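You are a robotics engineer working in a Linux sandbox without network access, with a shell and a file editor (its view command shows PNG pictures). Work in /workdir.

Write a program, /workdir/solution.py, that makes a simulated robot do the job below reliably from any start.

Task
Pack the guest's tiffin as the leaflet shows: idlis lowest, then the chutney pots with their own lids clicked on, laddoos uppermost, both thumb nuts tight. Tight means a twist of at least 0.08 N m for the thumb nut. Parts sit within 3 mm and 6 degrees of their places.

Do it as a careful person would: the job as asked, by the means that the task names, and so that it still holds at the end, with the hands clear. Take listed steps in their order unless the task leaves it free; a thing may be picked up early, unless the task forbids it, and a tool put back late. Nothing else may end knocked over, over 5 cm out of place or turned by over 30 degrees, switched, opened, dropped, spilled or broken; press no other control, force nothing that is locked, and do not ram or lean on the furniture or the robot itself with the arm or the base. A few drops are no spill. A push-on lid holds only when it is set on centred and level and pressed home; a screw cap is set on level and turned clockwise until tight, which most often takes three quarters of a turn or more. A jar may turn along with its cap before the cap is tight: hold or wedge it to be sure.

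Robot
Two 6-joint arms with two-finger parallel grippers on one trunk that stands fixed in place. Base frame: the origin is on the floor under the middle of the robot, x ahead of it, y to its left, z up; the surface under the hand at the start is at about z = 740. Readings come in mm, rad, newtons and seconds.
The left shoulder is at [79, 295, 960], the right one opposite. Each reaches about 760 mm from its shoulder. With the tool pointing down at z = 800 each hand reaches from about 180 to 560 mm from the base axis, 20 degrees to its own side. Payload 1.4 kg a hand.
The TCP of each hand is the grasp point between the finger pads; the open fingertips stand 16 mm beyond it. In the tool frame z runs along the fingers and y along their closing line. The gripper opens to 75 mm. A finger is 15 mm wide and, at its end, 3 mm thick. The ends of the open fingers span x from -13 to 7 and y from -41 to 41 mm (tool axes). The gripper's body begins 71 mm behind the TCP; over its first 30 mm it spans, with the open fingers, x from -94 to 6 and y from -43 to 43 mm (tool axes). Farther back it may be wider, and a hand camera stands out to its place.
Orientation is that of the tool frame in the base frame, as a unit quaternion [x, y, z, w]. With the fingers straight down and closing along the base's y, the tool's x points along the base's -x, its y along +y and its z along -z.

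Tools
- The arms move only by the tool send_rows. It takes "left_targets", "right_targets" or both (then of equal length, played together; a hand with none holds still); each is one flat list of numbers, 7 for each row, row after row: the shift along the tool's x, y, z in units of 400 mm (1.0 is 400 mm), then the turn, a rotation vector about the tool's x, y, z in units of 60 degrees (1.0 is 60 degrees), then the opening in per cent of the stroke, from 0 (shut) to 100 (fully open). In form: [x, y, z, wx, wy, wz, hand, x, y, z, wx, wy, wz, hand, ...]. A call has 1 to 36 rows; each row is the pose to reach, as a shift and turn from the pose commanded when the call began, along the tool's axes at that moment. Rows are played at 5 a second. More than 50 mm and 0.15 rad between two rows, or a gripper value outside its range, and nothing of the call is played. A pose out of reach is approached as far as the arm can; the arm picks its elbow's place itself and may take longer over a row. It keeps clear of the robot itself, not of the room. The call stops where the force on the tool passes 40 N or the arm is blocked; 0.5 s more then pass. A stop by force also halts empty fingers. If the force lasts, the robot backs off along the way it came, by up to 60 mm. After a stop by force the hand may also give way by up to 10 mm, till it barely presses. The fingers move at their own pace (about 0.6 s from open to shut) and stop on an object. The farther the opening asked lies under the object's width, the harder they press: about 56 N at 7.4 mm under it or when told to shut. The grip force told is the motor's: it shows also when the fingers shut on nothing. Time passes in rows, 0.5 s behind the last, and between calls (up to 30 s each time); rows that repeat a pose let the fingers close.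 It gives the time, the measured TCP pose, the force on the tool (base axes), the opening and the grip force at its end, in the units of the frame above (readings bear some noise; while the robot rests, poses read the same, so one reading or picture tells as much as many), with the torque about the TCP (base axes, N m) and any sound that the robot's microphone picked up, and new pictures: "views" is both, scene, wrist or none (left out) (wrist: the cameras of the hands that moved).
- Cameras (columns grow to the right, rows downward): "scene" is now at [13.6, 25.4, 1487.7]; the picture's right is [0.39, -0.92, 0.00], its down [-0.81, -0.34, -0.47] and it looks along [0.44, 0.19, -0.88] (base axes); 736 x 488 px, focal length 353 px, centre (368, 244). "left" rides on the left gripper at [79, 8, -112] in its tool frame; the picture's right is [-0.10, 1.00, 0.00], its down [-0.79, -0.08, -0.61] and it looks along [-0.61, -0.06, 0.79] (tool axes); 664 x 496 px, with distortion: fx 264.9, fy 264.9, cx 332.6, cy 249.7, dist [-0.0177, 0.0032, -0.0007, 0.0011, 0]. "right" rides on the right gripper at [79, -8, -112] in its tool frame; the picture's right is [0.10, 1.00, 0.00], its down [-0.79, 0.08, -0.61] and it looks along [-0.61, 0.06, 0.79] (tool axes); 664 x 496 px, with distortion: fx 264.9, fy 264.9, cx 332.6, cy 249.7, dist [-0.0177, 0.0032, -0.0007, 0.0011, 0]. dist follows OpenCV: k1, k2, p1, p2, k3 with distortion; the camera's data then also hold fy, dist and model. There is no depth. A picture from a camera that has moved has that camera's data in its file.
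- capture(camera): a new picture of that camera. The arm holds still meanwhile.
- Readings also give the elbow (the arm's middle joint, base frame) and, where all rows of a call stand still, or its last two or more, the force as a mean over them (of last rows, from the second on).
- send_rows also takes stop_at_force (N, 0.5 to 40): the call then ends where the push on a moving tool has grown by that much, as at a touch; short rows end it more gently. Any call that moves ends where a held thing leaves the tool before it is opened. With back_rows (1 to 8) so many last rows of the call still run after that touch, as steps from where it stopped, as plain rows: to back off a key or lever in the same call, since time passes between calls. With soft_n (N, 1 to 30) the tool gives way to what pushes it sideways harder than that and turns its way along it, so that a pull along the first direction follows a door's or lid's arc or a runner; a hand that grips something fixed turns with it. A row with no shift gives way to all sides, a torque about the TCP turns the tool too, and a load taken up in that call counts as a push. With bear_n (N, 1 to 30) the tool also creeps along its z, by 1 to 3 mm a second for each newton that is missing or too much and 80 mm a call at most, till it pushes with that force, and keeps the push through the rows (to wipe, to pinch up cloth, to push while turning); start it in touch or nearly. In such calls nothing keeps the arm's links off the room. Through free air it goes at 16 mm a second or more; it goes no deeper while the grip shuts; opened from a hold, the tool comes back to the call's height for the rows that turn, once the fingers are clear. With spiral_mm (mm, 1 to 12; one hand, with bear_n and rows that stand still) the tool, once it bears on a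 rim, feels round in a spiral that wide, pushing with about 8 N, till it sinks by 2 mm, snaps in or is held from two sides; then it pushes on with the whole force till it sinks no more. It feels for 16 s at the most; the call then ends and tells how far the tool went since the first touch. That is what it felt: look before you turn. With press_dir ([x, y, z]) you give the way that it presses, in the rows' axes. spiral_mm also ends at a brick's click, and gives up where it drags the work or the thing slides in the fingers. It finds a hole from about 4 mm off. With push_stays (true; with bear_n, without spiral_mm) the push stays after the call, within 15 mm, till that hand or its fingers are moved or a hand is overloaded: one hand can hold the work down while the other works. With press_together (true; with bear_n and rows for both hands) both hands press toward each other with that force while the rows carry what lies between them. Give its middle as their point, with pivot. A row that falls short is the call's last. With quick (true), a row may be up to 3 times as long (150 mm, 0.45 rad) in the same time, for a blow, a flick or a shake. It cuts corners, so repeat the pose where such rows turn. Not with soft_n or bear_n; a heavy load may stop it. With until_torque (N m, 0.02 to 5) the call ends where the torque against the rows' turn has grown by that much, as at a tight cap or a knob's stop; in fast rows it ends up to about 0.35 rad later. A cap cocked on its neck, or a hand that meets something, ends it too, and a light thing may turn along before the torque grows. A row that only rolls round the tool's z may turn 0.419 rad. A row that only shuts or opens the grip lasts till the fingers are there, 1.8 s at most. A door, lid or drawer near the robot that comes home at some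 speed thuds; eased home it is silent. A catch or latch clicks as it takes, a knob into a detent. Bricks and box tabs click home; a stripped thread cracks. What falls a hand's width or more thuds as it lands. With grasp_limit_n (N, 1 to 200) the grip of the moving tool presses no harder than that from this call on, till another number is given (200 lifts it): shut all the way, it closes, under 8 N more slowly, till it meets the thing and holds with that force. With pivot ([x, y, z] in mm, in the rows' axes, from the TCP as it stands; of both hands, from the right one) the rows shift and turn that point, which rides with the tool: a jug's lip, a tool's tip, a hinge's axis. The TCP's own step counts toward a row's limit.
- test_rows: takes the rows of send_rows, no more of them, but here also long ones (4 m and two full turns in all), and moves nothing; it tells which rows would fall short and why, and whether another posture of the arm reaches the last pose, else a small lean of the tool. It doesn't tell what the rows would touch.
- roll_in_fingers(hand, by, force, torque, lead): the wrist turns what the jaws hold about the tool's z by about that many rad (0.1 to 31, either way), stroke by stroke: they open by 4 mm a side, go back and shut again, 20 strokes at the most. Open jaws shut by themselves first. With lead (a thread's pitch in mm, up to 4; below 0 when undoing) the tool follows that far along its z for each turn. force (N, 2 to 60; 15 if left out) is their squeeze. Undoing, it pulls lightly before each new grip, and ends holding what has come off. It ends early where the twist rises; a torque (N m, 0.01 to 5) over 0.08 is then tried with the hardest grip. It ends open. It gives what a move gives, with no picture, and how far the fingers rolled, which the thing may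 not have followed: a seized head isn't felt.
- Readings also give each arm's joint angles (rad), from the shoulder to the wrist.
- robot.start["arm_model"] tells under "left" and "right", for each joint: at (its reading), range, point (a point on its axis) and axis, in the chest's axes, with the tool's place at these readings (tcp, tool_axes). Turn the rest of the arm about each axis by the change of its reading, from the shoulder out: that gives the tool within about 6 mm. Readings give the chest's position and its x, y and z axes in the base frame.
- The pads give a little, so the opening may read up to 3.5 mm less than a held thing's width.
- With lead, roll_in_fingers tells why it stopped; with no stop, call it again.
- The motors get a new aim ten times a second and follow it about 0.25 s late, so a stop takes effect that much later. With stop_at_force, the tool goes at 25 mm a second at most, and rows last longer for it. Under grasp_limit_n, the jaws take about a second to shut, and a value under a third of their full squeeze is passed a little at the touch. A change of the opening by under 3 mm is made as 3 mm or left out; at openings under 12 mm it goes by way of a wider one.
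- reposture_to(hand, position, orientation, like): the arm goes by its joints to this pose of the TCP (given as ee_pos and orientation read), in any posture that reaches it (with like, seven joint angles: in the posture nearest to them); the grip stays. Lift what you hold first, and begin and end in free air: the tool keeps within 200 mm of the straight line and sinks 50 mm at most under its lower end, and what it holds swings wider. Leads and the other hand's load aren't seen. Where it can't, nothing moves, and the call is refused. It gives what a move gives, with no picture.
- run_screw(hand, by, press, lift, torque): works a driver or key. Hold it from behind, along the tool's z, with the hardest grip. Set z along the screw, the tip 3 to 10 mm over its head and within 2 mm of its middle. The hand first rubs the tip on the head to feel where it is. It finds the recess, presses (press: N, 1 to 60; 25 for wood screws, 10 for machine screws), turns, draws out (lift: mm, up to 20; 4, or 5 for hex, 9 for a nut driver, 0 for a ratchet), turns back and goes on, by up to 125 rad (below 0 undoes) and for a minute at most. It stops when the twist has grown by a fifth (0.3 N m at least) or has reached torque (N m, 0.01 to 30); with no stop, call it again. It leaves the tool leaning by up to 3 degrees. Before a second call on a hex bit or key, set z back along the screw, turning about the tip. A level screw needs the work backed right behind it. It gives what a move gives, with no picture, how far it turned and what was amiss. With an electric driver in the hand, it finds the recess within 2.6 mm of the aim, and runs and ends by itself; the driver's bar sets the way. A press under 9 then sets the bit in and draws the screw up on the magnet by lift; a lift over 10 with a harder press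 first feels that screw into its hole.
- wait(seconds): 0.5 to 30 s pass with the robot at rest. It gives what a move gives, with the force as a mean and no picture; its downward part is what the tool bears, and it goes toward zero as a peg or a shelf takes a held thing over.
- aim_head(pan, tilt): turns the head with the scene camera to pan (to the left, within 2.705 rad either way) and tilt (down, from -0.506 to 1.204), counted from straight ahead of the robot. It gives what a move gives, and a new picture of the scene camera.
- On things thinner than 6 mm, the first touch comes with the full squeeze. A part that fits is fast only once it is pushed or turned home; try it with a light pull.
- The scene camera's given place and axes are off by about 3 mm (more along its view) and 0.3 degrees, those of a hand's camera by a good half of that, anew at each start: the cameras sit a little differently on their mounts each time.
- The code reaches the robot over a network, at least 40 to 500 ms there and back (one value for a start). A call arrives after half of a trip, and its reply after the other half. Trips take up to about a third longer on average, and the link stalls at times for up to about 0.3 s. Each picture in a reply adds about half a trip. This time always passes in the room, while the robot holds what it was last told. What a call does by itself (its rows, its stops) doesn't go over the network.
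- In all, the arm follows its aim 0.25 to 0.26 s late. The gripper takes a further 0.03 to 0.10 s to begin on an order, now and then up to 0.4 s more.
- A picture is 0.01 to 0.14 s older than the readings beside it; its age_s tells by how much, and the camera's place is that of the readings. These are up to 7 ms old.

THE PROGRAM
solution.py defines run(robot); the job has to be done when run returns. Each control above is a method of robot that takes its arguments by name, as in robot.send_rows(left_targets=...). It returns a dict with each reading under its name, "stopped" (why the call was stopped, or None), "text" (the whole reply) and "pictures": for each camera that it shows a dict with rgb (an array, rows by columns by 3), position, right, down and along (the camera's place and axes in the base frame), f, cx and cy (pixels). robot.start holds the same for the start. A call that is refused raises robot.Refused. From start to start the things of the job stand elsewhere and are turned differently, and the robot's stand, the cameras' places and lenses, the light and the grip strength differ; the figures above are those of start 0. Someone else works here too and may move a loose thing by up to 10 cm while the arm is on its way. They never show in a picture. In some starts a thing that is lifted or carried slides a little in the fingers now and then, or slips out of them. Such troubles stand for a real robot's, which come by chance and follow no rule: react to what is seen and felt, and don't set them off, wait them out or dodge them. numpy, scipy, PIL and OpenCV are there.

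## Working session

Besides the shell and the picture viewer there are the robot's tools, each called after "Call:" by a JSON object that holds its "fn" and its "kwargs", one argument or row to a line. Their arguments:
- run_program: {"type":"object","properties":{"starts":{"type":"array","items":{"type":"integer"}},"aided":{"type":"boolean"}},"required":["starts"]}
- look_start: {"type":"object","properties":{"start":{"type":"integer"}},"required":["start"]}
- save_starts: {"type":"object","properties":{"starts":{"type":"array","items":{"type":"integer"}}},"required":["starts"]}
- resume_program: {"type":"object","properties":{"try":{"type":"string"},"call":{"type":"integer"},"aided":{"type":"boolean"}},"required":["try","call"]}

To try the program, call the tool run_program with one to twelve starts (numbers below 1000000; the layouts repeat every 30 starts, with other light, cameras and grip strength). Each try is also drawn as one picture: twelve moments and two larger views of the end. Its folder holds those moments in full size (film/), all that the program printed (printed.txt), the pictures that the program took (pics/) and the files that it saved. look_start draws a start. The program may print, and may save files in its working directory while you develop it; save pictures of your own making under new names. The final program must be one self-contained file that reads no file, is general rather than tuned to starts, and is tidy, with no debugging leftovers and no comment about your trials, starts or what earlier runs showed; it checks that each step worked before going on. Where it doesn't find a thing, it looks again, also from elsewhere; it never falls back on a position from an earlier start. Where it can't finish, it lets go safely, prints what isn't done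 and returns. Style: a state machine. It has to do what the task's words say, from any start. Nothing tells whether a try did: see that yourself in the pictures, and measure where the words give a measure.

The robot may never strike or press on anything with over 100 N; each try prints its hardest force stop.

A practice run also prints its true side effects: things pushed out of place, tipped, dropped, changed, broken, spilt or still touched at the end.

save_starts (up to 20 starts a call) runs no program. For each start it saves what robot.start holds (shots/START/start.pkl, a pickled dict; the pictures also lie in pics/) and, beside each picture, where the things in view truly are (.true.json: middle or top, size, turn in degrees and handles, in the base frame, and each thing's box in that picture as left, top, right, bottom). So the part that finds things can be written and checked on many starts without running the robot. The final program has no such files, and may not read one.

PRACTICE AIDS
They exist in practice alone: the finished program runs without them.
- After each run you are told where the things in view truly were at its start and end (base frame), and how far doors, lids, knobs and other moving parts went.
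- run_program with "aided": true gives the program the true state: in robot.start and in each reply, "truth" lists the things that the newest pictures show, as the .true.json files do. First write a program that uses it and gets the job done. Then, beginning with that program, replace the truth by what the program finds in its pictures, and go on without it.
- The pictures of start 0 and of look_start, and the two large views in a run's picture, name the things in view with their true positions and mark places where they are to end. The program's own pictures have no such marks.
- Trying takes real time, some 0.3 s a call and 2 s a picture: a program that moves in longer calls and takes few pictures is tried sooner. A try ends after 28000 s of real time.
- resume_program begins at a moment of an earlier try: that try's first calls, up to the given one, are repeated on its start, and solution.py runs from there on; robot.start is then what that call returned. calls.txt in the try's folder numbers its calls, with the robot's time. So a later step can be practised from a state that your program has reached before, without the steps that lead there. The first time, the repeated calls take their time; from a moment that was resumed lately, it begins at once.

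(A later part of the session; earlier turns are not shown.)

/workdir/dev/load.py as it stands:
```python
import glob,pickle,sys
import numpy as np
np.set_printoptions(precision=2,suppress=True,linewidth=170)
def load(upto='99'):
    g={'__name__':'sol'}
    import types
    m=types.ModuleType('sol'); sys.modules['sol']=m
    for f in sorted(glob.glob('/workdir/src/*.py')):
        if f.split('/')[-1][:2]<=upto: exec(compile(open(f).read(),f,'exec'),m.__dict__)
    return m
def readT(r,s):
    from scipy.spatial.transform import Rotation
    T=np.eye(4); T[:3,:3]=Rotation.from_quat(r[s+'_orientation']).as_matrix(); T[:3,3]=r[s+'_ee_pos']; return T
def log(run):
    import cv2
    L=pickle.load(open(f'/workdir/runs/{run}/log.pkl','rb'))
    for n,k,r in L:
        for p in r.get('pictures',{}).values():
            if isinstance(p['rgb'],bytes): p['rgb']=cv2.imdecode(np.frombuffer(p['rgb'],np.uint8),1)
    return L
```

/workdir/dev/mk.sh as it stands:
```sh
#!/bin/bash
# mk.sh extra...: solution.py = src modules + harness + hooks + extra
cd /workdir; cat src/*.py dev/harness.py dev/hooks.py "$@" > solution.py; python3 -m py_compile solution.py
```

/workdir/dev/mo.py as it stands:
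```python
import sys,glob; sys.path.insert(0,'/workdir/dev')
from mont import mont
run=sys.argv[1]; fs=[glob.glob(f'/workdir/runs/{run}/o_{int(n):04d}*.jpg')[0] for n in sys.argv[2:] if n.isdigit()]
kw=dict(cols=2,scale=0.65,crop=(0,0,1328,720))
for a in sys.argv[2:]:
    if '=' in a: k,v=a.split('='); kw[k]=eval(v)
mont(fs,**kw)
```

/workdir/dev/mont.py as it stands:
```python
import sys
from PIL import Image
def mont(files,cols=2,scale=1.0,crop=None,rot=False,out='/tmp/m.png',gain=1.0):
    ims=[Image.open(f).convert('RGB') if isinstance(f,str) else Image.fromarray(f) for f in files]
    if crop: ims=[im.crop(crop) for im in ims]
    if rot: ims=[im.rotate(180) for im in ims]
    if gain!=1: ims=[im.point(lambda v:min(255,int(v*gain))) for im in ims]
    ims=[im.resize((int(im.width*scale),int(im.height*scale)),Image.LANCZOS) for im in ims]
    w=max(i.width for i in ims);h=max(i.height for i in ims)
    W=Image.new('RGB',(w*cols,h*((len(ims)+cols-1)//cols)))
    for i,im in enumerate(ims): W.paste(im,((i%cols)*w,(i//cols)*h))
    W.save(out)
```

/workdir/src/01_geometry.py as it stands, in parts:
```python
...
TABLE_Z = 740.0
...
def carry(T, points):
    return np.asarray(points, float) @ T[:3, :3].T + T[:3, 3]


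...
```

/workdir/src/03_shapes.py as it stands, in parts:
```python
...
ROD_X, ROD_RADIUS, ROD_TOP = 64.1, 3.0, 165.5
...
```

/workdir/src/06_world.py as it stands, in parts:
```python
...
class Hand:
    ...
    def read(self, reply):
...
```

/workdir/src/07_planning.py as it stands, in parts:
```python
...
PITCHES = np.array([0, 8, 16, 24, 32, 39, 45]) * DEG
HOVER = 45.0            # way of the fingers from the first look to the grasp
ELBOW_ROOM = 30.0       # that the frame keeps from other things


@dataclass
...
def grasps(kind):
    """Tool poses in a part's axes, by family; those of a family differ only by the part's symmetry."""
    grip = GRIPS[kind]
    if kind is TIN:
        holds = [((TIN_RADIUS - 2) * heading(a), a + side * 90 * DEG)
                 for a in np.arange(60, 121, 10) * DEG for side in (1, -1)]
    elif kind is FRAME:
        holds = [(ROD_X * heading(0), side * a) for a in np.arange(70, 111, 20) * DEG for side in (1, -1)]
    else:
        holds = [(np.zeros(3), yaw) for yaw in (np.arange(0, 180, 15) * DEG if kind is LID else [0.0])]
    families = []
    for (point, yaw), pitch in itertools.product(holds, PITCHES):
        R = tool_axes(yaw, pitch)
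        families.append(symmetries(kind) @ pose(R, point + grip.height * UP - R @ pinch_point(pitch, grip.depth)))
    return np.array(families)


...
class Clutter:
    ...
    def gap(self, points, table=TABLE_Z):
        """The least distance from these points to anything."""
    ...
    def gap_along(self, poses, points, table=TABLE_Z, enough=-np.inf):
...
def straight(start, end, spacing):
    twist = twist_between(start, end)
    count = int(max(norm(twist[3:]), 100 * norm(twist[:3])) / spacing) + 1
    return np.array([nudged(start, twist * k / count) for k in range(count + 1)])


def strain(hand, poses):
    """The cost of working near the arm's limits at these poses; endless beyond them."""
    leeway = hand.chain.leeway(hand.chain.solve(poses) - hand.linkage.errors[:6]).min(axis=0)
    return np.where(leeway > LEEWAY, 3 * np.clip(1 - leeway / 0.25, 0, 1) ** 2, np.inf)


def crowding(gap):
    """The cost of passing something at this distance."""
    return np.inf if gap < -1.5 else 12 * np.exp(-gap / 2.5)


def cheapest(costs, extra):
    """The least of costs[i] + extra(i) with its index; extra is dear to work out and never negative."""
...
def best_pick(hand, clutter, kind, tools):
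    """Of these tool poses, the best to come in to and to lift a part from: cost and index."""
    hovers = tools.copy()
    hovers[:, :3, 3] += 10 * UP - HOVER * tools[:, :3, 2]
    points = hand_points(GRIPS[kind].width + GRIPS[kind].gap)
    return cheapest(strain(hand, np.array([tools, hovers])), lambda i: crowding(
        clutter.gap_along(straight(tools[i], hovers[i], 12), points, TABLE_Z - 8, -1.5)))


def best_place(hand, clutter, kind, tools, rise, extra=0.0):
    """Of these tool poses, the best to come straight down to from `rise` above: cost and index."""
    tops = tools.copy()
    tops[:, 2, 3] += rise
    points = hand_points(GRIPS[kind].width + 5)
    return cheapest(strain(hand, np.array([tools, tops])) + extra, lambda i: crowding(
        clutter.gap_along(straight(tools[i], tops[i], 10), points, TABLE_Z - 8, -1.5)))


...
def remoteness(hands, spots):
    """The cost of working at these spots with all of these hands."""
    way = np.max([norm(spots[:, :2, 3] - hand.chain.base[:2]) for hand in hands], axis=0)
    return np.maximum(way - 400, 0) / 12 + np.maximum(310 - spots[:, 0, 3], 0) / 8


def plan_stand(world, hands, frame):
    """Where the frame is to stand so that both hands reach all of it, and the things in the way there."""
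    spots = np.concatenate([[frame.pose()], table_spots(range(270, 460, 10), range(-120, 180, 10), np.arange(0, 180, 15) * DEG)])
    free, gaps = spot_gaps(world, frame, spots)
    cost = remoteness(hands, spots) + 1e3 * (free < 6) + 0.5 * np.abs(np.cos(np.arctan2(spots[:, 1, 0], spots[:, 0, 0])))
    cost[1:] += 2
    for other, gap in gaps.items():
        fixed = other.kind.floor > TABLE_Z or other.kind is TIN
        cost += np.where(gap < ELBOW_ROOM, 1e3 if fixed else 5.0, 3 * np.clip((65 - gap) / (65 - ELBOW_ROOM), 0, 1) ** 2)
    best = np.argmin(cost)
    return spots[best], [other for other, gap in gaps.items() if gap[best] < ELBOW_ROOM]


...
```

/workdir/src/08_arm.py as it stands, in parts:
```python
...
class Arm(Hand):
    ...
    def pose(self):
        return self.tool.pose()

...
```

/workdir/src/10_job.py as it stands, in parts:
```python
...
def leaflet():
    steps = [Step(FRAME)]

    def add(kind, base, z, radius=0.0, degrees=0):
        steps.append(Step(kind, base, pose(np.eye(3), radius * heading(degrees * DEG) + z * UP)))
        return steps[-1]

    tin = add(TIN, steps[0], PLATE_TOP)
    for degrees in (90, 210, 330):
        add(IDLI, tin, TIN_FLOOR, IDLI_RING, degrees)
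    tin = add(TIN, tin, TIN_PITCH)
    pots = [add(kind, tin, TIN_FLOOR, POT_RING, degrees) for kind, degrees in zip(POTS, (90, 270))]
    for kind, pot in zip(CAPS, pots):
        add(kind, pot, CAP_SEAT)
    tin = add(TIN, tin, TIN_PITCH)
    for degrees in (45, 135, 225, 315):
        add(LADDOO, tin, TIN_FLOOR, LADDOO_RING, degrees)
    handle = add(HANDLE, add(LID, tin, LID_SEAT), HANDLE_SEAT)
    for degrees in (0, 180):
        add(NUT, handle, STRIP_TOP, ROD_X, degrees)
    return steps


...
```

View /workdir/runs/014_start20/pics/000_scene.png

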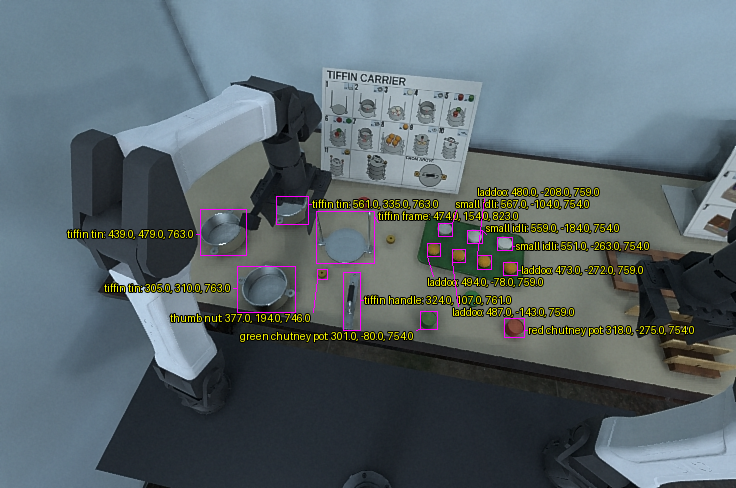

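View /workdir/runs/014_start20/pics/000_left.png

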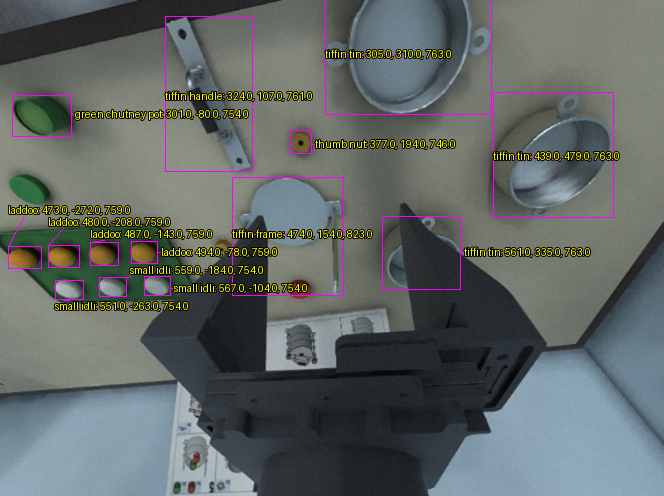

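```bash
cd /workdir && export OMP_NUM_THREADS=1
python3 - <<'E'
import re
p='src/07_planning.py'; s=open(p).read()
s=s.replace('''        clutter.gap_along(straight(tools[i], hovers[i], 12), points, TABLE_Z - 8, -1.5)))''','''        clutter.gap_along(straight(tools[i], hovers[i], 20), points, TABLE_Z - 8, -1.5)))''')
s=s.replace('''    return cheapest(strain(hand, np.array([tools, tops])) + extra, lambda i: crowding(
        clutter.gap_along(straight(tools[i], tops[i], 10), points, TABLE_Z - 8, -1.5)))''','''    return cheapest(strain(hand, np.array([tools, tops])) + extra,
                    lambda i: crowding(clutter.gap(carry(tools[i], points), TABLE_Z - 8)))''')
s=s.replace('''    for (point, yaw), pitch in itertools.product(holds, PITCHES):''','''    for (point, yaw), pitch in itertools.product(holds, PITCHES if upright is False else [0.0]):''') if False else s
s=s.replace('''    cost = remoteness(hands, spots) + 1e3 * (free < 6) + 0.5 * np.abs(np.cos(np.arctan2(spots[:, 1, 0], spots[:, 0, 0])))
''','''    cost = remoteness(hands, spots) + 1e3 * (free < 6)
    for x in (ROD_X + WRIST_OFFSET, -ROD_X - WRIST_OFFSET):
        cost += 3 * np.min([remoteness([hand], spots @ pose(np.eye(3), [x, 0, 0])) for hand in hands], axis=0)
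''')
s=s.replace('''ELBOW_ROOM = 30.0       # that the frame keeps from other things
''','''ELBOW_ROOM = 30.0       # that the frame keeps from other things
WRIST_OFFSET = 44.0     # of the roll axis from the fingertips
''')
open(p,'w').write(s)
p='src/10_job.py'; s=open(p).read()
s=s.replace("for degrees in (90, 210, 330):","for degrees in (210, 330, 90):")
open(p,'w').write(s)
E
time python3 dev/dry.py 009_start0 009_start2 009_start7 009_start14 009_start21 009_start28
```

```text
009_start0
 ASIDE red pot lid r p0 c0.9 1s [ 355. -165.  740.] yaw 0; ASIDE handle l p0 c0.3 0s [325. 240. 740.] yaw 45; frame l p0 c0.2 0s [310.  30. 740.] yaw 90; tin l p16 c1.6 2s ; idli r p0 c8.7 4s ; idli r p39 c14.3 3s ; idli r p0 c6.1 2s ; tin l p16 c1.5 1s ; green pot r p0 c1.8 1s ; red pot r p39 c3.0 1s ; green pot lid l p0 c2.7 1s ; red pot lid r p16 c3.4 1s ; tin l p16 c1.5 1s ; laddoo l p0 c3.4 5s ; laddoo l p45 c7.0 4s ; laddoo r p45 c7.0 4s ; laddoo r p32 c15.0 3s ; lid l p32 c5.5 0s ; handle l p8 c1.0 0s ; thumb nut l p0 c3.6 4s ; thumb nut l p16 c3.7 1s ;
009_start2
 ASIDE handle r p0 c1.1 1s [ 310. -150.  740.] yaw 90; frame l p0 c0.1 0s [370. 160. 740.] yaw 60; tin l p16 c1.6 4s ; idli l p0 c9.4 7s ; idli l p39 c14.3 4s ; idli l p45 c20.9 2s ; tin l p16 c1.5 2s ; green pot l p0 c1.2 1s ; red pot l p39 c3.0 1s ; green pot lid l p0 c2.7 2s ; red pot lid l p45 c6.1 1s ; tin l p16 c1.5 1s ; laddoo l p0 c3.4 8s ; laddoo l p8 c9.8 8s ; laddoo l p45 c7.0 5s ; laddoo l p32 c15.0 2s ; lid l p24 c5.5 1s ; handle l p16 c1.4 0s ; thumb nut l p8 c3.4 2s ; thumb nut r p24 c4.8 0s ;
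009_start7
 ASIDE handle r p16 c1.1 1s [ 385. -210.  740.] yaw 0; frame l p8 c0.5 0s [370.  90. 740.] yaw 60; tin l p16 c1.6 4s ; idli l p39 c14.9 3s ; idli r p39 c14.3 2s ; idli r p39 c17.1 1s ; tin l p16 c1.6 1s ; green pot l p0 c2.8 2s ; red pot r p45 c3.6 1s ; green pot lid r p45 c5.9 2s ; red pot lid l p16 c3.4 3s ; tin l p16 c1.5 1s ; laddoo r p45 c3.9 3s ; laddoo r p16 c11.7 4s ; laddoo l p45 c7.0 2s ; laddoo r p32 c16.2 1s ; lid l p39 c5.9 0s ; handle r p24 c1.8 0s ; thumb nut l p16 c3.7 3s ; thumb nut r p8 c4.0 1s ;
009_start14
 frame l p8 c0.5 0s [390.   0. 740.] yaw 90; tin l p16 c1.6 1s ; idli r p0 c11.0 3s ; idli r p39 c14.3 3s ; idli r p24 c15.5 2s ; tin l p16 c1.5 2s ; green pot l p16 c4.8 1s ; red pot r p39 c3.0 1s ; green pot lid r p8 c3.0 1s ; red pot lid r p16 c3.4 1s ; tin l p16 c1.5 0s ; laddoo r p45 c4.5 4s ; laddoo l p45 c7.0 3s ; laddoo r p45 c7.0 3s ; laddoo r p32 c15.0 2s ;SETBACK lid neither hand can take the lid

009_start21
 ASIDE thumb nut l p0 c1.0 1s [250.  30. 740.] yaw 0; frame l p16 c0.9 0s [400.  10. 740.] yaw 90; tin l p16 c1.6 1s ; idli l p39 c16.8 3s ; idli r p39 c14.3 2s ; idli r p8 c15.0 2s ; tin l p24 c1.8 1s ; green pot r p8 c2.8 1s ; red pot r p39 c3.0 1s ; green pot lid l p8 c3.0 1s ; red pot lid l p16 c3.4 1s ; tin l p32 c2.3 1s ; laddoo r p45 c4.5 4s ; laddoo l p45 c7.0 3s ; laddoo r p45 c7.0 3s ; laddoo r p32 c15.0 2s ; lid l p8 c4.6 1s ; handle r p16 c1.6 0s ; thumb nut l p8 c3.7 2s ; thumb nut r p8 c3.9 1s ;
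009_start28
 ASIDE thumb nut r p0 c1.0 1s [ 310. -135.  740.] yaw 0; frame l p24 c1.3 0s [370.  20. 740.] yaw 75; tin l p16 c1.6 3s ; idli r p0 c10.2 4s ; idli r p39 c14.3 3s ; idli r p0 c7.1 3s ; tin l p16 c1.5 1s ; green pot r p8 c2.8 1s ; red pot r p39 c3.0 2s ; green pot lid r p8 c3.1 1s ; red pot lid r p0 c3.3 1s ; tin l p16 c1.5 1s ; laddoo r p45 c3.9 5s ; laddoo l p45 c7.1 3s ; laddoo r p45 c7.1 4s ; laddoo r p32 c15.0 2s ; lid l p39 c6.0 1s ; handle l p16 c1.4 0s ; thumb nut l p8 c3.7 8s ; thumb nut r p8 c3.6 4s ;
real	4m20.545s
user	3m45.823s
sys	0m0.544s
```

```bash
cd /workdir && git status 2>/dev/null | head -3; dev/mk.sh && wc -l solution.py
```

```text
2008 solution.py
```

Call:
{"fn": "run_program", "kwargs": {
  "starts": [0,21],
  "aided": true
}}

```text
start 0: the program ran to its end; ended at 460 s after 211 calls; force stops 0; side effects: wf idli2 is still touched; picture: runs/015_start0/film.png
truly, at the start (base frame, mm): tiffin frame middle [457.0, 213.0, 823.0], turned -178.0 degrees; tiffin tin middle [296.0, 358.0, 763.0], turned -86.0 degrees; tiffin tin middle [390.0, 548.0, 763.0], turned 75.0 degrees; tiffin tin middle [445.0, 365.0, 763.0], turned -90.0 degrees; tiffin lid middle [611.0, 510.0, 752.0], turned 160.0 degrees; tiffin handle middle [317.0, 153.0, 761.0], turned -98.0 degrees; small idli middle [516.0, -49.0, 754.0], turned -89.0 degrees; small idli middle [518.0, -129.0, 754.0], turned -89.0 degrees; small idli middle [520.0, -209.0, 754.0], turned -89.0 degrees; laddoo middle [440.0, -33.0, 759.0], turned -89.0 degrees; laddoo middle [441.0, -98.0, 759.0], turned -89.0 degrees; laddoo middle [443.0, -163.0, 759.0], turned -89.0 degrees; laddoo middle [445.0, -228.0, 759.0], turned -89.0 degrees; green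 chutney pot middle [292.0, -209.0, 754.0], turned 111.0 degrees; red chutney pot middle [284.0, -137.0, 754.0], turned -10.0 degrees; thumb nut middle [356.0, -89.0, 746.0], turned 149.0 degrees
truly, at the end (base frame, mm): tiffin frame middle [325.0, 17.0, 823.0], turned -86.0 degrees; tiffin tin middle [296.0, 358.0, 763.0], turned -86.0 degrees; tiffin tin middle [327.0, 17.0, 768.0], turned -86.0 degrees; tiffin tin middle [445.0, 365.0, 763.0], turned -90.0 degrees; tiffin lid middle [611.0, 510.0, 752.0], turned 160.0 degrees; tiffin handle middle [326.0, 241.0, 761.0], turned 45.0 degrees; small idli middle [516.0, -49.0, 754.0], turned -89.0 degrees; small idli middle [331.0, 2.0, 759.0], turned 114.0 degrees; small idli middle [325.0, 48.0, 925.0], turned -56.0 degrees; laddoo middle [440.0, -33.0, 759.0], turned -89.0 degrees; laddoo middle [441.0, -98.0, 759.0], turned -89.0 degrees; laddoo middle [443.0, -163.0, 759.0], turned -89.0 degrees; laddoo middle [445.0, -228.0, 759.0], turned -89.0 degrees; green chutney pot middle [292.0, -209.0, 754.0], turned 111.0 degrees; red chutney pot middle [284.0, -137.0, 754.0], turned -10.0 degrees; thumb nut middle [356.0, -89.0, 746.0], turned 149.0 degrees

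start 21: the program ran to its end; ended at 335 s after 154 calls; force stops 0; side effects: wf idli0 is still touched; picture: runs/015_start21/film.png
truly, at the start (base frame, mm): tiffin frame middle [491.0, 67.0, 823.0], turned -100.0 degrees; tiffin tin middle [286.0, 285.0, 763.0], turned -28.0 degrees; tiffin tin middle [313.0, 543.0, 763.0], turned 127.0 degrees; tiffin tin middle [541.0, 275.0, 763.0], turned -100.0 degrees; tiffin lid middle [516.0, 462.0, 752.0], turned -111.0 degrees; tiffin handle middle [326.0, 108.0, 761.0], turned -110.0 degrees; small idli middle [506.0, -134.0, 754.0], turned -87.0 degrees; small idli middle [510.0, -214.0, 754.0], turned -87.0 degrees; small idli middle [515.0, -294.0, 754.0], turned -87.0 degrees; laddoo middle [429.0, -120.0, 759.0], turned -87.0 degrees; laddoo middle [433.0, -185.0, 759.0], turned -87.0 degrees; laddoo middle [436.0, -250.0, 759.0], turned -87.0 degrees; laddoo middle [440.0, -315.0, 759.0], turned -87.0 degrees; green chutney pot middle [367.0, -430.0, 754.0], turned 34.0 degrees; red chutney pot middle [317.0, -232.0, 754.0], turned 96.0 degrees; thumb nut middle [238.0, 108.0, 746.0], turned 131.0 degrees
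truly, at the end (base frame, mm): tiffin frame middle [387.0, 19.0, 823.0], turned -105.0 degrees; tiffin tin middle [286.0, 285.0, 763.0], turned -28.0 degrees; tiffin tin middle [388.0, 18.0, 768.0], turned -104.0 degrees; tiffin tin middle [541.0, 275.0, 763.0], turned -100.0 degrees; tiffin handle middle [294.0, -180.0, 761.0], turned -180.0 degrees; small idli middle [393.0, -6.0, 925.0], turned -131.0 degrees; small idli middle [510.0, -214.0, 754.0], turned -87.0 degrees; small idli middle [515.0, -294.0, 754.0], turned -87.0 degrees; laddoo middle [429.0, -120.0, 759.0], turned -87.0 degrees; laddoo middle [433.0, -185.0, 759.0], turned -87.0 degrees; laddoo middle [436.0, -250.0, 759.0], turned -87.0 degrees; laddoo middle [440.0, -315.0, 759.0], turned -87.0 degrees; green chutney pot middle [367.0, -430.0, 754.0], turned 34.0 degrees; red chutney pot middle [317.0, -232.0, 754.0], turned 96.0 degrees; thumb nut middle [238.0, 108.0, 746.0], turned 131.0 degrees; thumb nut middle [249.0, 28.0, 746.0], turned -54.0 degrees
```

```bash
cd /workdir && cut -c1-260 runs/015_start0/out.txt
```

```text
#0 == survey step 0 frame
  #6 look 14
  #8 look 5
  #10 look 14
  #12 look 13
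  #14 look 17
  #17 look 10
  #19 look 4
  #21 look 5
  #23 look 14
  #25 look 13
#25 == choose step 0 frame
   plan right red pot lid [235.3  20.4 740.1] yaw 0.1 tilt 0.0 pitch 0 to [ 355. -165.  740.] yaw 0.0 tilt 0.0 0.7s
#25 == fetch step 0 frame
    #27 fingers 54.0 -> 54.0  F 0.1
  #29 look 7 red pot lid 0.88/1.00 [235.4  20.4 740.1] yaw 0.3 tilt 0.0
  #31 look 4 red pot lid 0.92/1.00 [235.4  20.5 740.1] yaw 0.3 tilt 0.0
    settle 2.2 -> 0.6 (1)
    settle 2.2 -> 0.4 (1)
    #35 fingers 0.0 -> 41.2  F 12.5
#36 == set_aside step 0 frame
  #38 look 10 red pot lid 1.00/0.67 [ 354.  -163.1  789.8] yaw 0.1 tilt 1.2 inhand [-0.8  1.2 -0.   0.   0.3  0.3]
  #40 look 9 red pot lid 1.00/0.67 [ 355.5 -164.   753.3] yaw 0.1 tilt 0.8 inhand [ 0.1 -0.6  0.  -0.2 -0.1  0.2]
    settle 0.2 -> 0.2 (0)
    #42 fingers 53.2 -> 53.2  F 0.2
  #44 look 9 red pot lid 0.94/1.00 [ 354.7 -165.6  740. ] yaw -0.0 tilt 0.0
#44 == choose step 0 frame
   plan left handle [316.6 153.  739.9] yaw 81.7 tilt 0.0 pitch 0 to [325. 240. 740.] yaw 45.0 tilt 0.0 0.5s
#44 == fetch step 0 frame
    #46 fingers 32.0 -> 32.2  F 0.1
  #48 look 8 handle 1.00/0.96 [316.8 152.9 739.9] yaw 81.7 tilt 0.0 | truth [317. 153. 761.] yaw -98 tilt 0 z [740.0, 783.0]
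  #50 look 9 handle 1.00/0.71 [316.7 152.8 739.9] yaw 81.7 tilt 0.0 | truth [317. 153. 761.] yaw -98 tilt 0 z [740.0, 783.0]
    settle 0.9 -> 0.9 (0)
    settle 0.5 -> 0.5 (0)
    #52 fingers 0.0 -> 13.2  F 47.4
#53 == set_aside step 0 frame
  #56 look 8 handle 0.97/0.49 [322.8 239.9 923. ] yaw -135.7 tilt 1.5 | truth [324. 239. 941.] yaw 44 tilt 1 z [919.0, 962.0] inhand [-0.1 -1.3  0.2  0.4  0.1 -3.1]
  #58 look 5 handle 1.00/0.46 [325.9 240.6 751.5] yaw -134.7 tilt 1.0 | truth [327. 240. 770.] yaw 45 tilt 1 z [748.0, 792.0] inhand [ 0.2 -0.3  0.1 -0.  -0.1  0.1]
    settle 2.2 -> 1.6 (1)
    #61 fingers 26.0 -> 26.0  F 0.1
  #63 look 6 handle 1.00/0.60 [325.6 240.9 740.1] yaw -135.2 tilt 0.0 | truth [326. 241. 761.] yaw 45 tilt 0 z [740.0, 783.0]
#63 == choose step 0 frame
   plan left frame [457.3 213.4 739.8] yaw 1.7 tilt 0.1 pitch 0 to [310.  30. 740.] yaw 90.0 tilt 0.0 0.2s
#63 == fetch step 0 frame
    #64 fingers 30.0 -> 30.2  F 0.1
  #67 look 9 frame 0.99/0.94 [457.3 213.4 739.8] yaw 1.7 tilt 0.1 | truth [457. 213. 823.] yaw -178 tilt 0 z [740.0, 905.0]
  #69 look 9 frame 1.00/0.93 [457.3 213.4 739.8] yaw 1.7 tilt 0.1 | truth [457. 213. 823.] yaw -178 tilt 0 z [740.0, 905.0]
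    settle 1.0 -> 1.0 (0)
    settle 1.1 -> 0.6 (1)
    #72 fingers 0.0 -> 5.3  F 56.4
#73 == put_in step 0 frame
  #75 look 10 frame 0.99/0.94 [313.1  22.4 759.7] yaw 89.8 tilt 1.7 | truth [314.  25. 843.] yaw -90 tilt 2 z [757.0, 928.0] inhand [ 0.4 -0.6 -0.  -0.8 -1.2  0.7]
  #77 look 9 frame 1.00/0.93 [311.1  28.1 750.1] yaw 90.1 tilt 0.4 | truth [312.  28. 833.] yaw -90 tilt 0 z [750.0, 916.0] inhand [ 0.  -0.2  0.  -0.  -0.1 -0. ]
    settle 3.0 -> 1.8 (2)
    #81 fingers 18.0 -> 18.2  F 0.0
#82 == check step 0 frame
  #83 look 12 frame 0.96/0.93 [310.4  28.8 739.9] yaw 90.0 tilt 0.0 | truth [311.  28. 823.] yaw -90 tilt 0 z [740.0, 905.0]
  #85 look 12 frame 1.00/0.92 [310.4  28.8 739.9] yaw 90.1 tilt 0.0 | truth [311.  28. 823.] yaw -90 tilt 0 z [740.0, 905.0]
#85 == choose step 1 tin
   plan left tin [389.4 550.7 739.9] yaw 75.4 tilt 0.2 pitch 16 to [310.4  28.8 744.6] yaw 90.1 tilt 0.0 1.7s
#85 == fetch step 1 tin
    #86 fingers 23.0 -> 23.2  F 0.1
  #88 look 3 tin 0.97/0.90 [388.9 550.3 740. ] yaw 75.4 tilt 0.1 | truth [390. 548. 763.] yaw 75 tilt 0 z [740.0, 786.0]
  #90 look 3 tin 0.93/0.82 [388.7 550.1 740. ] yaw 75.5 tilt 0.1 | truth [390. 548. 763.] yaw 75 tilt 0 z [740.0, 786.0]
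    settle 1.9 -> 1.1 (1)
    settle 2.2 -> 0.9 (5)
    #98 fingers 0.0 -> 3.9  F 56.0
#99 == thread step 1 tin
  #102 look 5 tin 0.85/0.71 [307.3  28.6 918.5] yaw -96.0 tilt 1.5 | truth [308.  26. 939.] yaw -96 tilt 1 z [914.0, 964.0] inhand [ 1.1  0.6  6.6 -5.1 -0.6 -0.5]
  #104 look 5 tin 0.97/0.61 [308.1  27.6 877.2] yaw -90.9 tilt 0.2 | truth [310.  26. 898.] yaw -91 tilt 1 z [874.0, 922.0] inhand [-0.   0.1  0.1  0.1 -0.1 -0.1]
    settle 3.9 -> 0.6 (5)
  #110 look 5 tin 0.97/0.61 [310.5  28.4 874.7] yaw -89.6 tilt 0.1 | truth [312.  27. 896.] yaw -90 tilt 0 z [872.0, 919.0] inhand [-0.   0.   0.   0.  -0.1 -0.1]
  #112 look 5 tin 0.90/0.59 [309.7  29.5 865.4] yaw -89.6 tilt 0.2 | truth [312.  28. 886.] yaw -90 tilt 1 z [862.0, 910.0] inhand [ 0.1 -0.1  0.  -0.1 -0.1 -0.2]
  #114 look 7 tin 0.94/0.49 [309.1  30.1 805.4] yaw -89.6 tilt 0.2 | truth [311.  29. 826.] yaw -89 tilt 0 z [803.0, 850.0] inhand [ 0.1 -0.1  0.  -0.1 -0.   0. ]
  #116 look 6 tin 0.97/0.49 [309.4  29.4 747.9] yaw -89.6 tilt 0.4 | truth [312.  28. 769.] yaw -89 tilt 0 z [745.0, 792.0] inhand [ 0.2 -0.   0.1  0.  -0.3 -0.1] doubted ['idli']
  #118 look 7 tin 0.97/0.49 [309.3  29.4 747.2] yaw -89.7 tilt 0.4 | truth [312.  28. 768.] yaw -89 tilt 0 z [745.0, 792.0] inhand [ 0.1 -0.   0.  -0.  -0.1 -0. ]
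    #119 fingers 13.9 -> 14.0  F 0.0
#120 == check step 1 tin
  #121 look 9 tin 0.88/0.64 [310.7  28.4 746. ] yaw 90.6 tilt 0.2 | truth [312.  28. 768.] yaw -89 tilt 0 z [745.0, 791.0]
  #123 look 10 tin 0.88/0.82 [310.8  28.3 745.9] yaw 90.6 tilt 0.1 | truth [312.  28. 768.] yaw -89 tilt 0 z [745.0, 791.0]
   RESULT tin [-0.2 -0.5  5.7] yaw 0.3 tilt 0.2 off [-0.2 -0.5  1. ]
#123 == choose step 2 idli
   plan right idli [ 518.  -128.8  743.9] yaw 0.1 tilt 0.1 pitch 0 to [324.1   5.9 748.4] yaw 90.6 tilt 0.1 3.6s
#123 == fetch step 2 idli
    #125 fingers 52.0 -> 53.2  F 0.1
  #127 look 9 idli 1.00/1.00 [ 518.1 -128.8  743.9] yaw -0.3 tilt 0.1 | truth [ 518. -129.  754.] yaw -89 tilt 0 z [744.0, 764.0]
  #129 look 7 idli 1.00/1.00 [ 518.1 -128.8  743.9] yaw -0.7 tilt 0.1 | truth [ 518. -129.  754.] yaw -89 tilt 0 z [744.0, 764.0]
    settle 0.6 -> 0.6 (0)
    settle 0.7 -> 1.5 (5)
    #136 fingers 0.0 -> 38.1  F 6.2
#137 == put_in step 2 idli
  #140 look 10 idli UNSEEN [324.7   5.3 916.8] yaw -159.9 tilt 0.6 | truth [326.   5. 928.] yaw 112 tilt 1 z [918.0, 939.0] inhand [ 0. -0. -0.  0.  0.  0.]
  #141 look 11 idli 0.66/0.67 [325.8   6.5 908. ] yaw -158.5 tilt 17.1 | truth [326.   5. 928.] yaw 112 tilt 1 z [918.0, 939.0] inhand [ 7.5 15.5 -0.2 -0.5 -1.6  8.7]
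  #143 look 5 idli UNSEEN [321.3  12.9 802.7] yaw -159.2 tilt 1.0 | truth [326.   7. 822.] yaw 112 tilt 17 z [805.0, 840.0] inhand [-0. -0.  0.  0. -0. -0.]
  #144 look 5 idli UNSEEN [321.4  12.8 802.8] yaw -159.2 tilt 1.0 | truth [326.   7. 822.] yaw 112 tilt 17 z [805.0, 840.0] inhand [-0. -0. -0.  0.  0. -0.]
    settle 8.3 -> 1.7 (5)
  #150 look 5 idli UNSEEN [323.6   4.8 794.8] yaw -159.1 tilt 0.2 | truth [329.   0. 814.] yaw 112 tilt 16 z [797.0, 831.0] inhand [ 0.  0. -0.  0. -0.  0.] doubted ['frame']
  #151 look 5 idli UNSEEN [323.6   4.8 794.7] yaw -159.1 tilt 0.2 | truth [329.   0. 814.] yaw 112 tilt 16 z [797.0, 831.0] inhand [-0. -0.  0.  0. -0. -0.] doubted ['frame']
    settle 1.4 -> 1.1 (5)
  #157 look 5 idli UNSEEN [324.6   5.  794.8] yaw -159.1 tilt 0.2 | truth [330.   0. 814.] yaw 112 tilt 16 z [797.0, 832.0] inhand [-0. -0. -0.  0.  0. -0.] doubted ['frame']
  #158 look 5 idli UNSEEN [324.6   5.  794.8] yaw -159.1 tilt 0.2 | truth [330.   0. 814.] yaw 112 tilt 16 z [797.0, 832.0] inhand [ 0.  0. -0.  0.  0. -0.] doubted ['frame']
    settle 1.1 -> 0.8 (5)
  #165 look 5 idli UNSEEN [325.1   7.3 762.3] yaw -158.9 tilt 0.5 | truth [330.   2. 782.] yaw 112 tilt 16 z [765.0, 799.0] inhand [ 0.   0.   0.  -0.  -0.   0.1] doubted ['frame']
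  #166 look 5 idli UNSEEN [325.1   7.3 762.2] yaw -158.9 tilt 0.5 | truth [330.   2. 782.] yaw 112 tilt 16 z [765.0, 799.0] inhand [-0.  0. -0. -0.  0.  0.] doubted ['frame']
    settle 4.9 -> 3.1 (5)
  #172 look 5 idli UNSEEN [324.    7.9 758.9] yaw -159.1 tilt 0.4 | truth [329.   3. 779.] yaw 112 tilt 16 z [762.0, 796.0] inhand [ 0.  0. -0. -0.  0.  0.] doubted ['frame']
  #173 look 6 idli UNSEEN [324.    7.9 759. ] yaw -159.1 tilt 0.3 | truth [329.   3. 779.] yaw 112 tilt 16 z [762.0, 796.0] inhand [-0.  0.  0. -0. -0.  0.] doubted ['frame']
    settle 3.6 -> 2.8 (5)
  #179 look 4 idli UNSEEN [324.7   8.2 758.1] yaw -159.2 tilt 0.6 | truth [330.   3. 779.] yaw 112 tilt 16 z [762.0, 796.0] inhand [ 0.  0.  0. -0. -0.  0.] doubted ['frame', 'tin']
  #180 look 3 idli UNSEEN [316.3   4.2 743. ] yaw -159.0 tilt 1.7 | truth [321.   0. 763.] yaw 111 tilt 17 z [745.0, 780.0] inhand [ 0.   0.1  0.  -0.  -0.   0.1] doubted ['frame', 'tin']
    settle 9.5 -> 8.1 (5)
    settle 3.7 -> 1.4 (3)
    #190 fingers 45.0 -> 45.1  F 0.1
#191 == check step 2 idli
  #192 look 6 idli 1.00/0.38 [327.4   4.9 746.1] yaw 94.4 tilt 4.8 | truth [331.   2. 759.] yaw 114 tilt 0 z [749.0, 769.0] doubted ['frame']
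  #194 look 6 idli 1.00/0.44 [328.3   3.9 746.9] yaw 96.8 tilt 7.2 | truth [331.   2. 759.] yaw 114 tilt 0 z [749.0, 769.0] doubted ['frame']
   RESULT idli [-24.5 -17.    1.3] yaw 5.9 tilt 7.1 off [-2.  -4.  -1.2]
#194 == choose step 3 idli
   plan right idli [ 520.2 -209.   743.9] yaw -1.3 tilt 0.1 pitch 32 to [323.6  50.8 748.2] yaw 90.9 tilt 0.1 2.1s
#194 == fetch step 3 idli
    #195 fingers 52.0 -> 52.1  F 0.0
  #197 look 9 idli 1.00/1.00 [ 520.2 -209.   743.9] yaw -1.4 tilt 0.1 | truth [ 520. -209.  754.] yaw -89 tilt 0 z [744.0, 764.0] doubted ['frame']
  #199 look 7 idli 1.00/1.00 [ 520.1 -209.   743.9] yaw -1.3 tilt 0.1 | truth [ 520. -209.  754.] yaw -89 tilt 0 z [744.0, 764.0] doubted ['frame']
    settle 2.4 -> 0.9 (1)
    settle 2.1 -> 1.3 (5)
    #207 fingers 0.0 -> 37.8  F 8.4
#208 == put_in step 3 idli
  #210 look 7 idli UNSEEN [323.8  48.3 915.3] yaw 30.8 tilt 0.9 | truth [325.  48. 925.] yaw -56 tilt 2 z [914.0, 936.0] inhand [-0. -0.  0.  0.  0.  0.] doubted ['frame']
  #211 look 7 idli UNSEEN [323.7  48.3 915.2] yaw 30.8 tilt 0.9 | truth [325.  48. 925.] yaw -56 tilt 2 z [914.0, 936.0] inhand [-0. -0.  0.  0.  0.  0.] doubted ['frame']
   SETBACK the idli is not to be seen in the fingers
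#211 == recover step 3 idli
#211 == finish step 3 idli
Not done: idli
Not done: idli
Not done: tin
Not done: green pot
Not done: red pot
Not done: green pot lid
Not done: red pot lid
Not done: tin
Not done: laddoo
Not done: laddoo
Not done: laddoo
Not done: laddoo
Not done: lid
Not done: handle
Not done: thumb nut
Not done: thumb nut
```

```bash
cd /workdir && cut -c1-260 runs/015_start21/out.txt | tail -70
```

```text
    settle 3.6 -> 2.4 (5)
    #75 fingers 0.0 -> 5.3  F 59.5
#76 == put_in step 0 frame
  #78 look 11 frame 1.00/0.91 [373.1   2.2 750.8] yaw 75.1 tilt 4.5 | truth [376.   6. 834.] yaw -105 tilt 5 z [744.0, 924.0] inhand [ 0.2 -0.   0.  -0.3 -0.1 -0. ] doubted ['green pot']
  #80 look 11 frame 1.00/0.90 [383.7  12.5 745.1] yaw 75.2 tilt 1.7 | truth [384.  14. 828.] yaw -105 tilt 2 z [743.0, 913.0] inhand [ 0.1 -0.  -0.  -0.  -0.1  0.1] doubted ['green pot']
    settle 10.9 -> 1.6 (3)
  #84 look 10 frame 1.00/0.90 [389.   18.3 750.1] yaw 75.0 tilt 0.5 | truth [388.  18. 833.] yaw -105 tilt 0 z [750.0, 917.0] inhand [ 0.1  0.  -0.   0.1 -0.2  0.1] doubted ['green pot']
    settle 6.0 -> 1.8 (2)
    #88 fingers 18.0 -> 18.3  F 0.0
#89 == check step 0 frame
  #90 look 10 frame 0.96/0.78 [388.  20. 740.] yaw 75.1 tilt 0.0 | truth [387.  19. 823.] yaw -105 tilt 0 z [740.0, 905.0] doubted ['green pot']
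  #92 look 10 frame 1.00/0.56 [388.   20.1 740.1] yaw 75.1 tilt 0.0 | truth [387.  19. 823.] yaw -105 tilt 0 z [740.0, 905.0] doubted ['green pot']
#92 == choose step 1 tin
   plan left tin [313.2 546.2 740. ] yaw 126.8 tilt 0.1 pitch 16 to [388.   20.1 744.8] yaw 75.1 tilt 0.0 1.6s
#92 == fetch step 1 tin
    #94 fingers 23.0 -> 23.0  F 0.1
  #96 look 1 tin 0.92/0.92 [312.9 546.3 740. ] yaw 126.8 tilt 0.1 | truth [313. 543. 763.] yaw 127 tilt 0 z [740.0, 786.0] doubted ['green pot']
  #98 look 1 tin 0.87/0.80 [312.9 546.3 740. ] yaw 126.8 tilt 0.1 | truth [313. 543. 763.] yaw 127 tilt 0 z [740.0, 786.0] doubted ['green pot']
    settle 1.9 -> 1.1 (4)
    settle 2.8 -> 0.2 (2)
    #106 fingers 0.0 -> 4.0  F 59.3
#107 == thread step 1 tin
  #110 look 6 tin 0.83/0.72 [386.2  19.1 915.2] yaw -110.5 tilt 1.4 | truth [385.  18. 937.] yaw -110 tilt 1 z [913.0, 961.0] inhand [ 0.1  0.7  6.3 -5.4  0.4 -0. ] doubted ['green pot']
  #112 look 7 tin 0.91/0.62 [385.5  19.6 880.4] yaw -105.4 tilt 0.5 | truth [384.  18. 902.] yaw -105 tilt 0 z [879.0, 926.0] inhand [-0.1 -0.   0.2 -0.1  0.   0.1]
    settle 4.6 -> 1.6 (5)
  #118 look 6 tin 0.95/0.62 [389.4  21.7 874.4] yaw -104.3 tilt 0.2 | truth [389.  20. 896.] yaw -104 tilt 1 z [872.0, 920.0] inhand [-0.1  0.   0.1  0.   0.  -0.1]
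    settle 2.3 -> 0.5 (5)
  #124 look 6 tin 0.97/0.62 [388.6  20.2 874.8] yaw -105.0 tilt 0.2 | truth [388.  19. 896.] yaw -105 tilt 1 z [872.0, 921.0] inhand [-0.  -0.   0.1 -0.   0.   0.1]
    settle 0.7 -> 0.2 (3)
  #129 look 8 tin 0.88/0.56 [386.7  21.2 862.6] yaw -104.9 tilt 0.1 | truth [386.  20. 885.] yaw -104 tilt 1 z [860.0, 909.0] inhand [-0.   0.   0.1  0.  -0.   0. ]
  #131 look 10 tin 0.79/0.52 [387.7  19.8 806.3] yaw -104.9 tilt 0.2 | truth [387.  19. 829.] yaw -105 tilt 1 z [804.0, 853.0] inhand [-0.3 -0.3  0.1 -0.5  0.4  0.4]
  #133 look 11 tin 0.92/0.51 [387.5  19.9 749.3] yaw -104.9 tilt 0.6 | truth [386.  20. 772.] yaw -105 tilt 1 z [747.0, 796.0] inhand [-0.4 -0.1  0.1 -0.2  0.4  0.2]
  #135 look 11 tin 0.88/0.51 [388.5  18.6 746.1] yaw -104.9 tilt 0.3 | truth [388.  18. 769.] yaw -104 tilt 1 z [744.0, 794.0] inhand [ 0.1 -0.1  0.  -0.1 -0.  -0. ]
    #136 fingers 13.9 -> 13.9  F 0.0
#137 == check step 1 tin
  #138 look 11 tin 0.80/0.68 [389.   19.3 746. ] yaw 75.5 tilt 0.4 | truth [388.  18. 768.] yaw -104 tilt 0 z [745.0, 791.0]
  #140 look 13 tin 0.92/0.82 [388.9  19.  745.9] yaw 75.5 tilt 0.3 | truth [388.  18. 768.] yaw -104 tilt 0 z [745.0, 791.0]
   RESULT tin [-0.6 -0.8  5.6] yaw 0.2 tilt 0.3 off [-0.6 -0.8  0.9]
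#140 == choose step 2 idli
   plan left idli [ 507.6 -134.1  743.9] yaw 0.0 tilt 0.1 pitch 39 to [395.8  -6.  748.5] yaw 75.5 tilt 0.3 3.9s
#140 == fetch step 2 idli
    #141 fingers 52.0 -> 51.9  F 0.1
  #143 look 7 idli 1.00/1.00 [ 507.6 -134.   743.9] yaw 0.0 tilt 0.1 | truth [ 506. -134.  754.] yaw -87 tilt 0 z [744.0, 764.0]
  #145 look 7 idli 0.77/1.00 [ 507.5 -133.9  743.9] yaw 0.1 tilt 0.1 | truth [ 506. -134.  754.] yaw -87 tilt 0 z [744.0, 764.0]
    settle 3.1 -> 0.8 (2)
    settle 1.7 -> 0.5 (1)
    #150 fingers 0.0 -> 38.0  F 6.0
#151 == put_in step 2 idli
  #153 look 11 idli UNSEEN [395.   -5.4 915.5] yaw -44.1 tilt 0.6 | truth [393.  -6. 925.] yaw -131 tilt 1 z [915.0, 936.0] inhand [-0.  0.  0.  0.  0.  0.]
  #154 look 11 idli UNSEEN [395.   -5.4 915.5] yaw -44.1 tilt 0.6 | truth [393.  -6. 925.] yaw -131 tilt 1 z [915.0, 936.0] inhand [-0.  0.  0.  0.  0.  0.]
   SETBACK the idli is not to be seen in the fingers
#154 == recover step 2 idli
#154 == finish step 2 idli
Not done: idli
Not done: idli
Not done: idli
Not done: tin
Not done: green pot
Not done: red pot
Not done: green pot lid
Not done: red pot lid
Not done: tin
Not done: laddoo
Not done: laddoo
Not done: laddoo
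Not done: laddoo
Not done: lid
Not done: handle
Not done: thumb nut
Not done: thumb nut
```

```bash
cd /workdir && python3 dev/mo.py 015_start0 140 150 194 210
```

```text
(no output)
```

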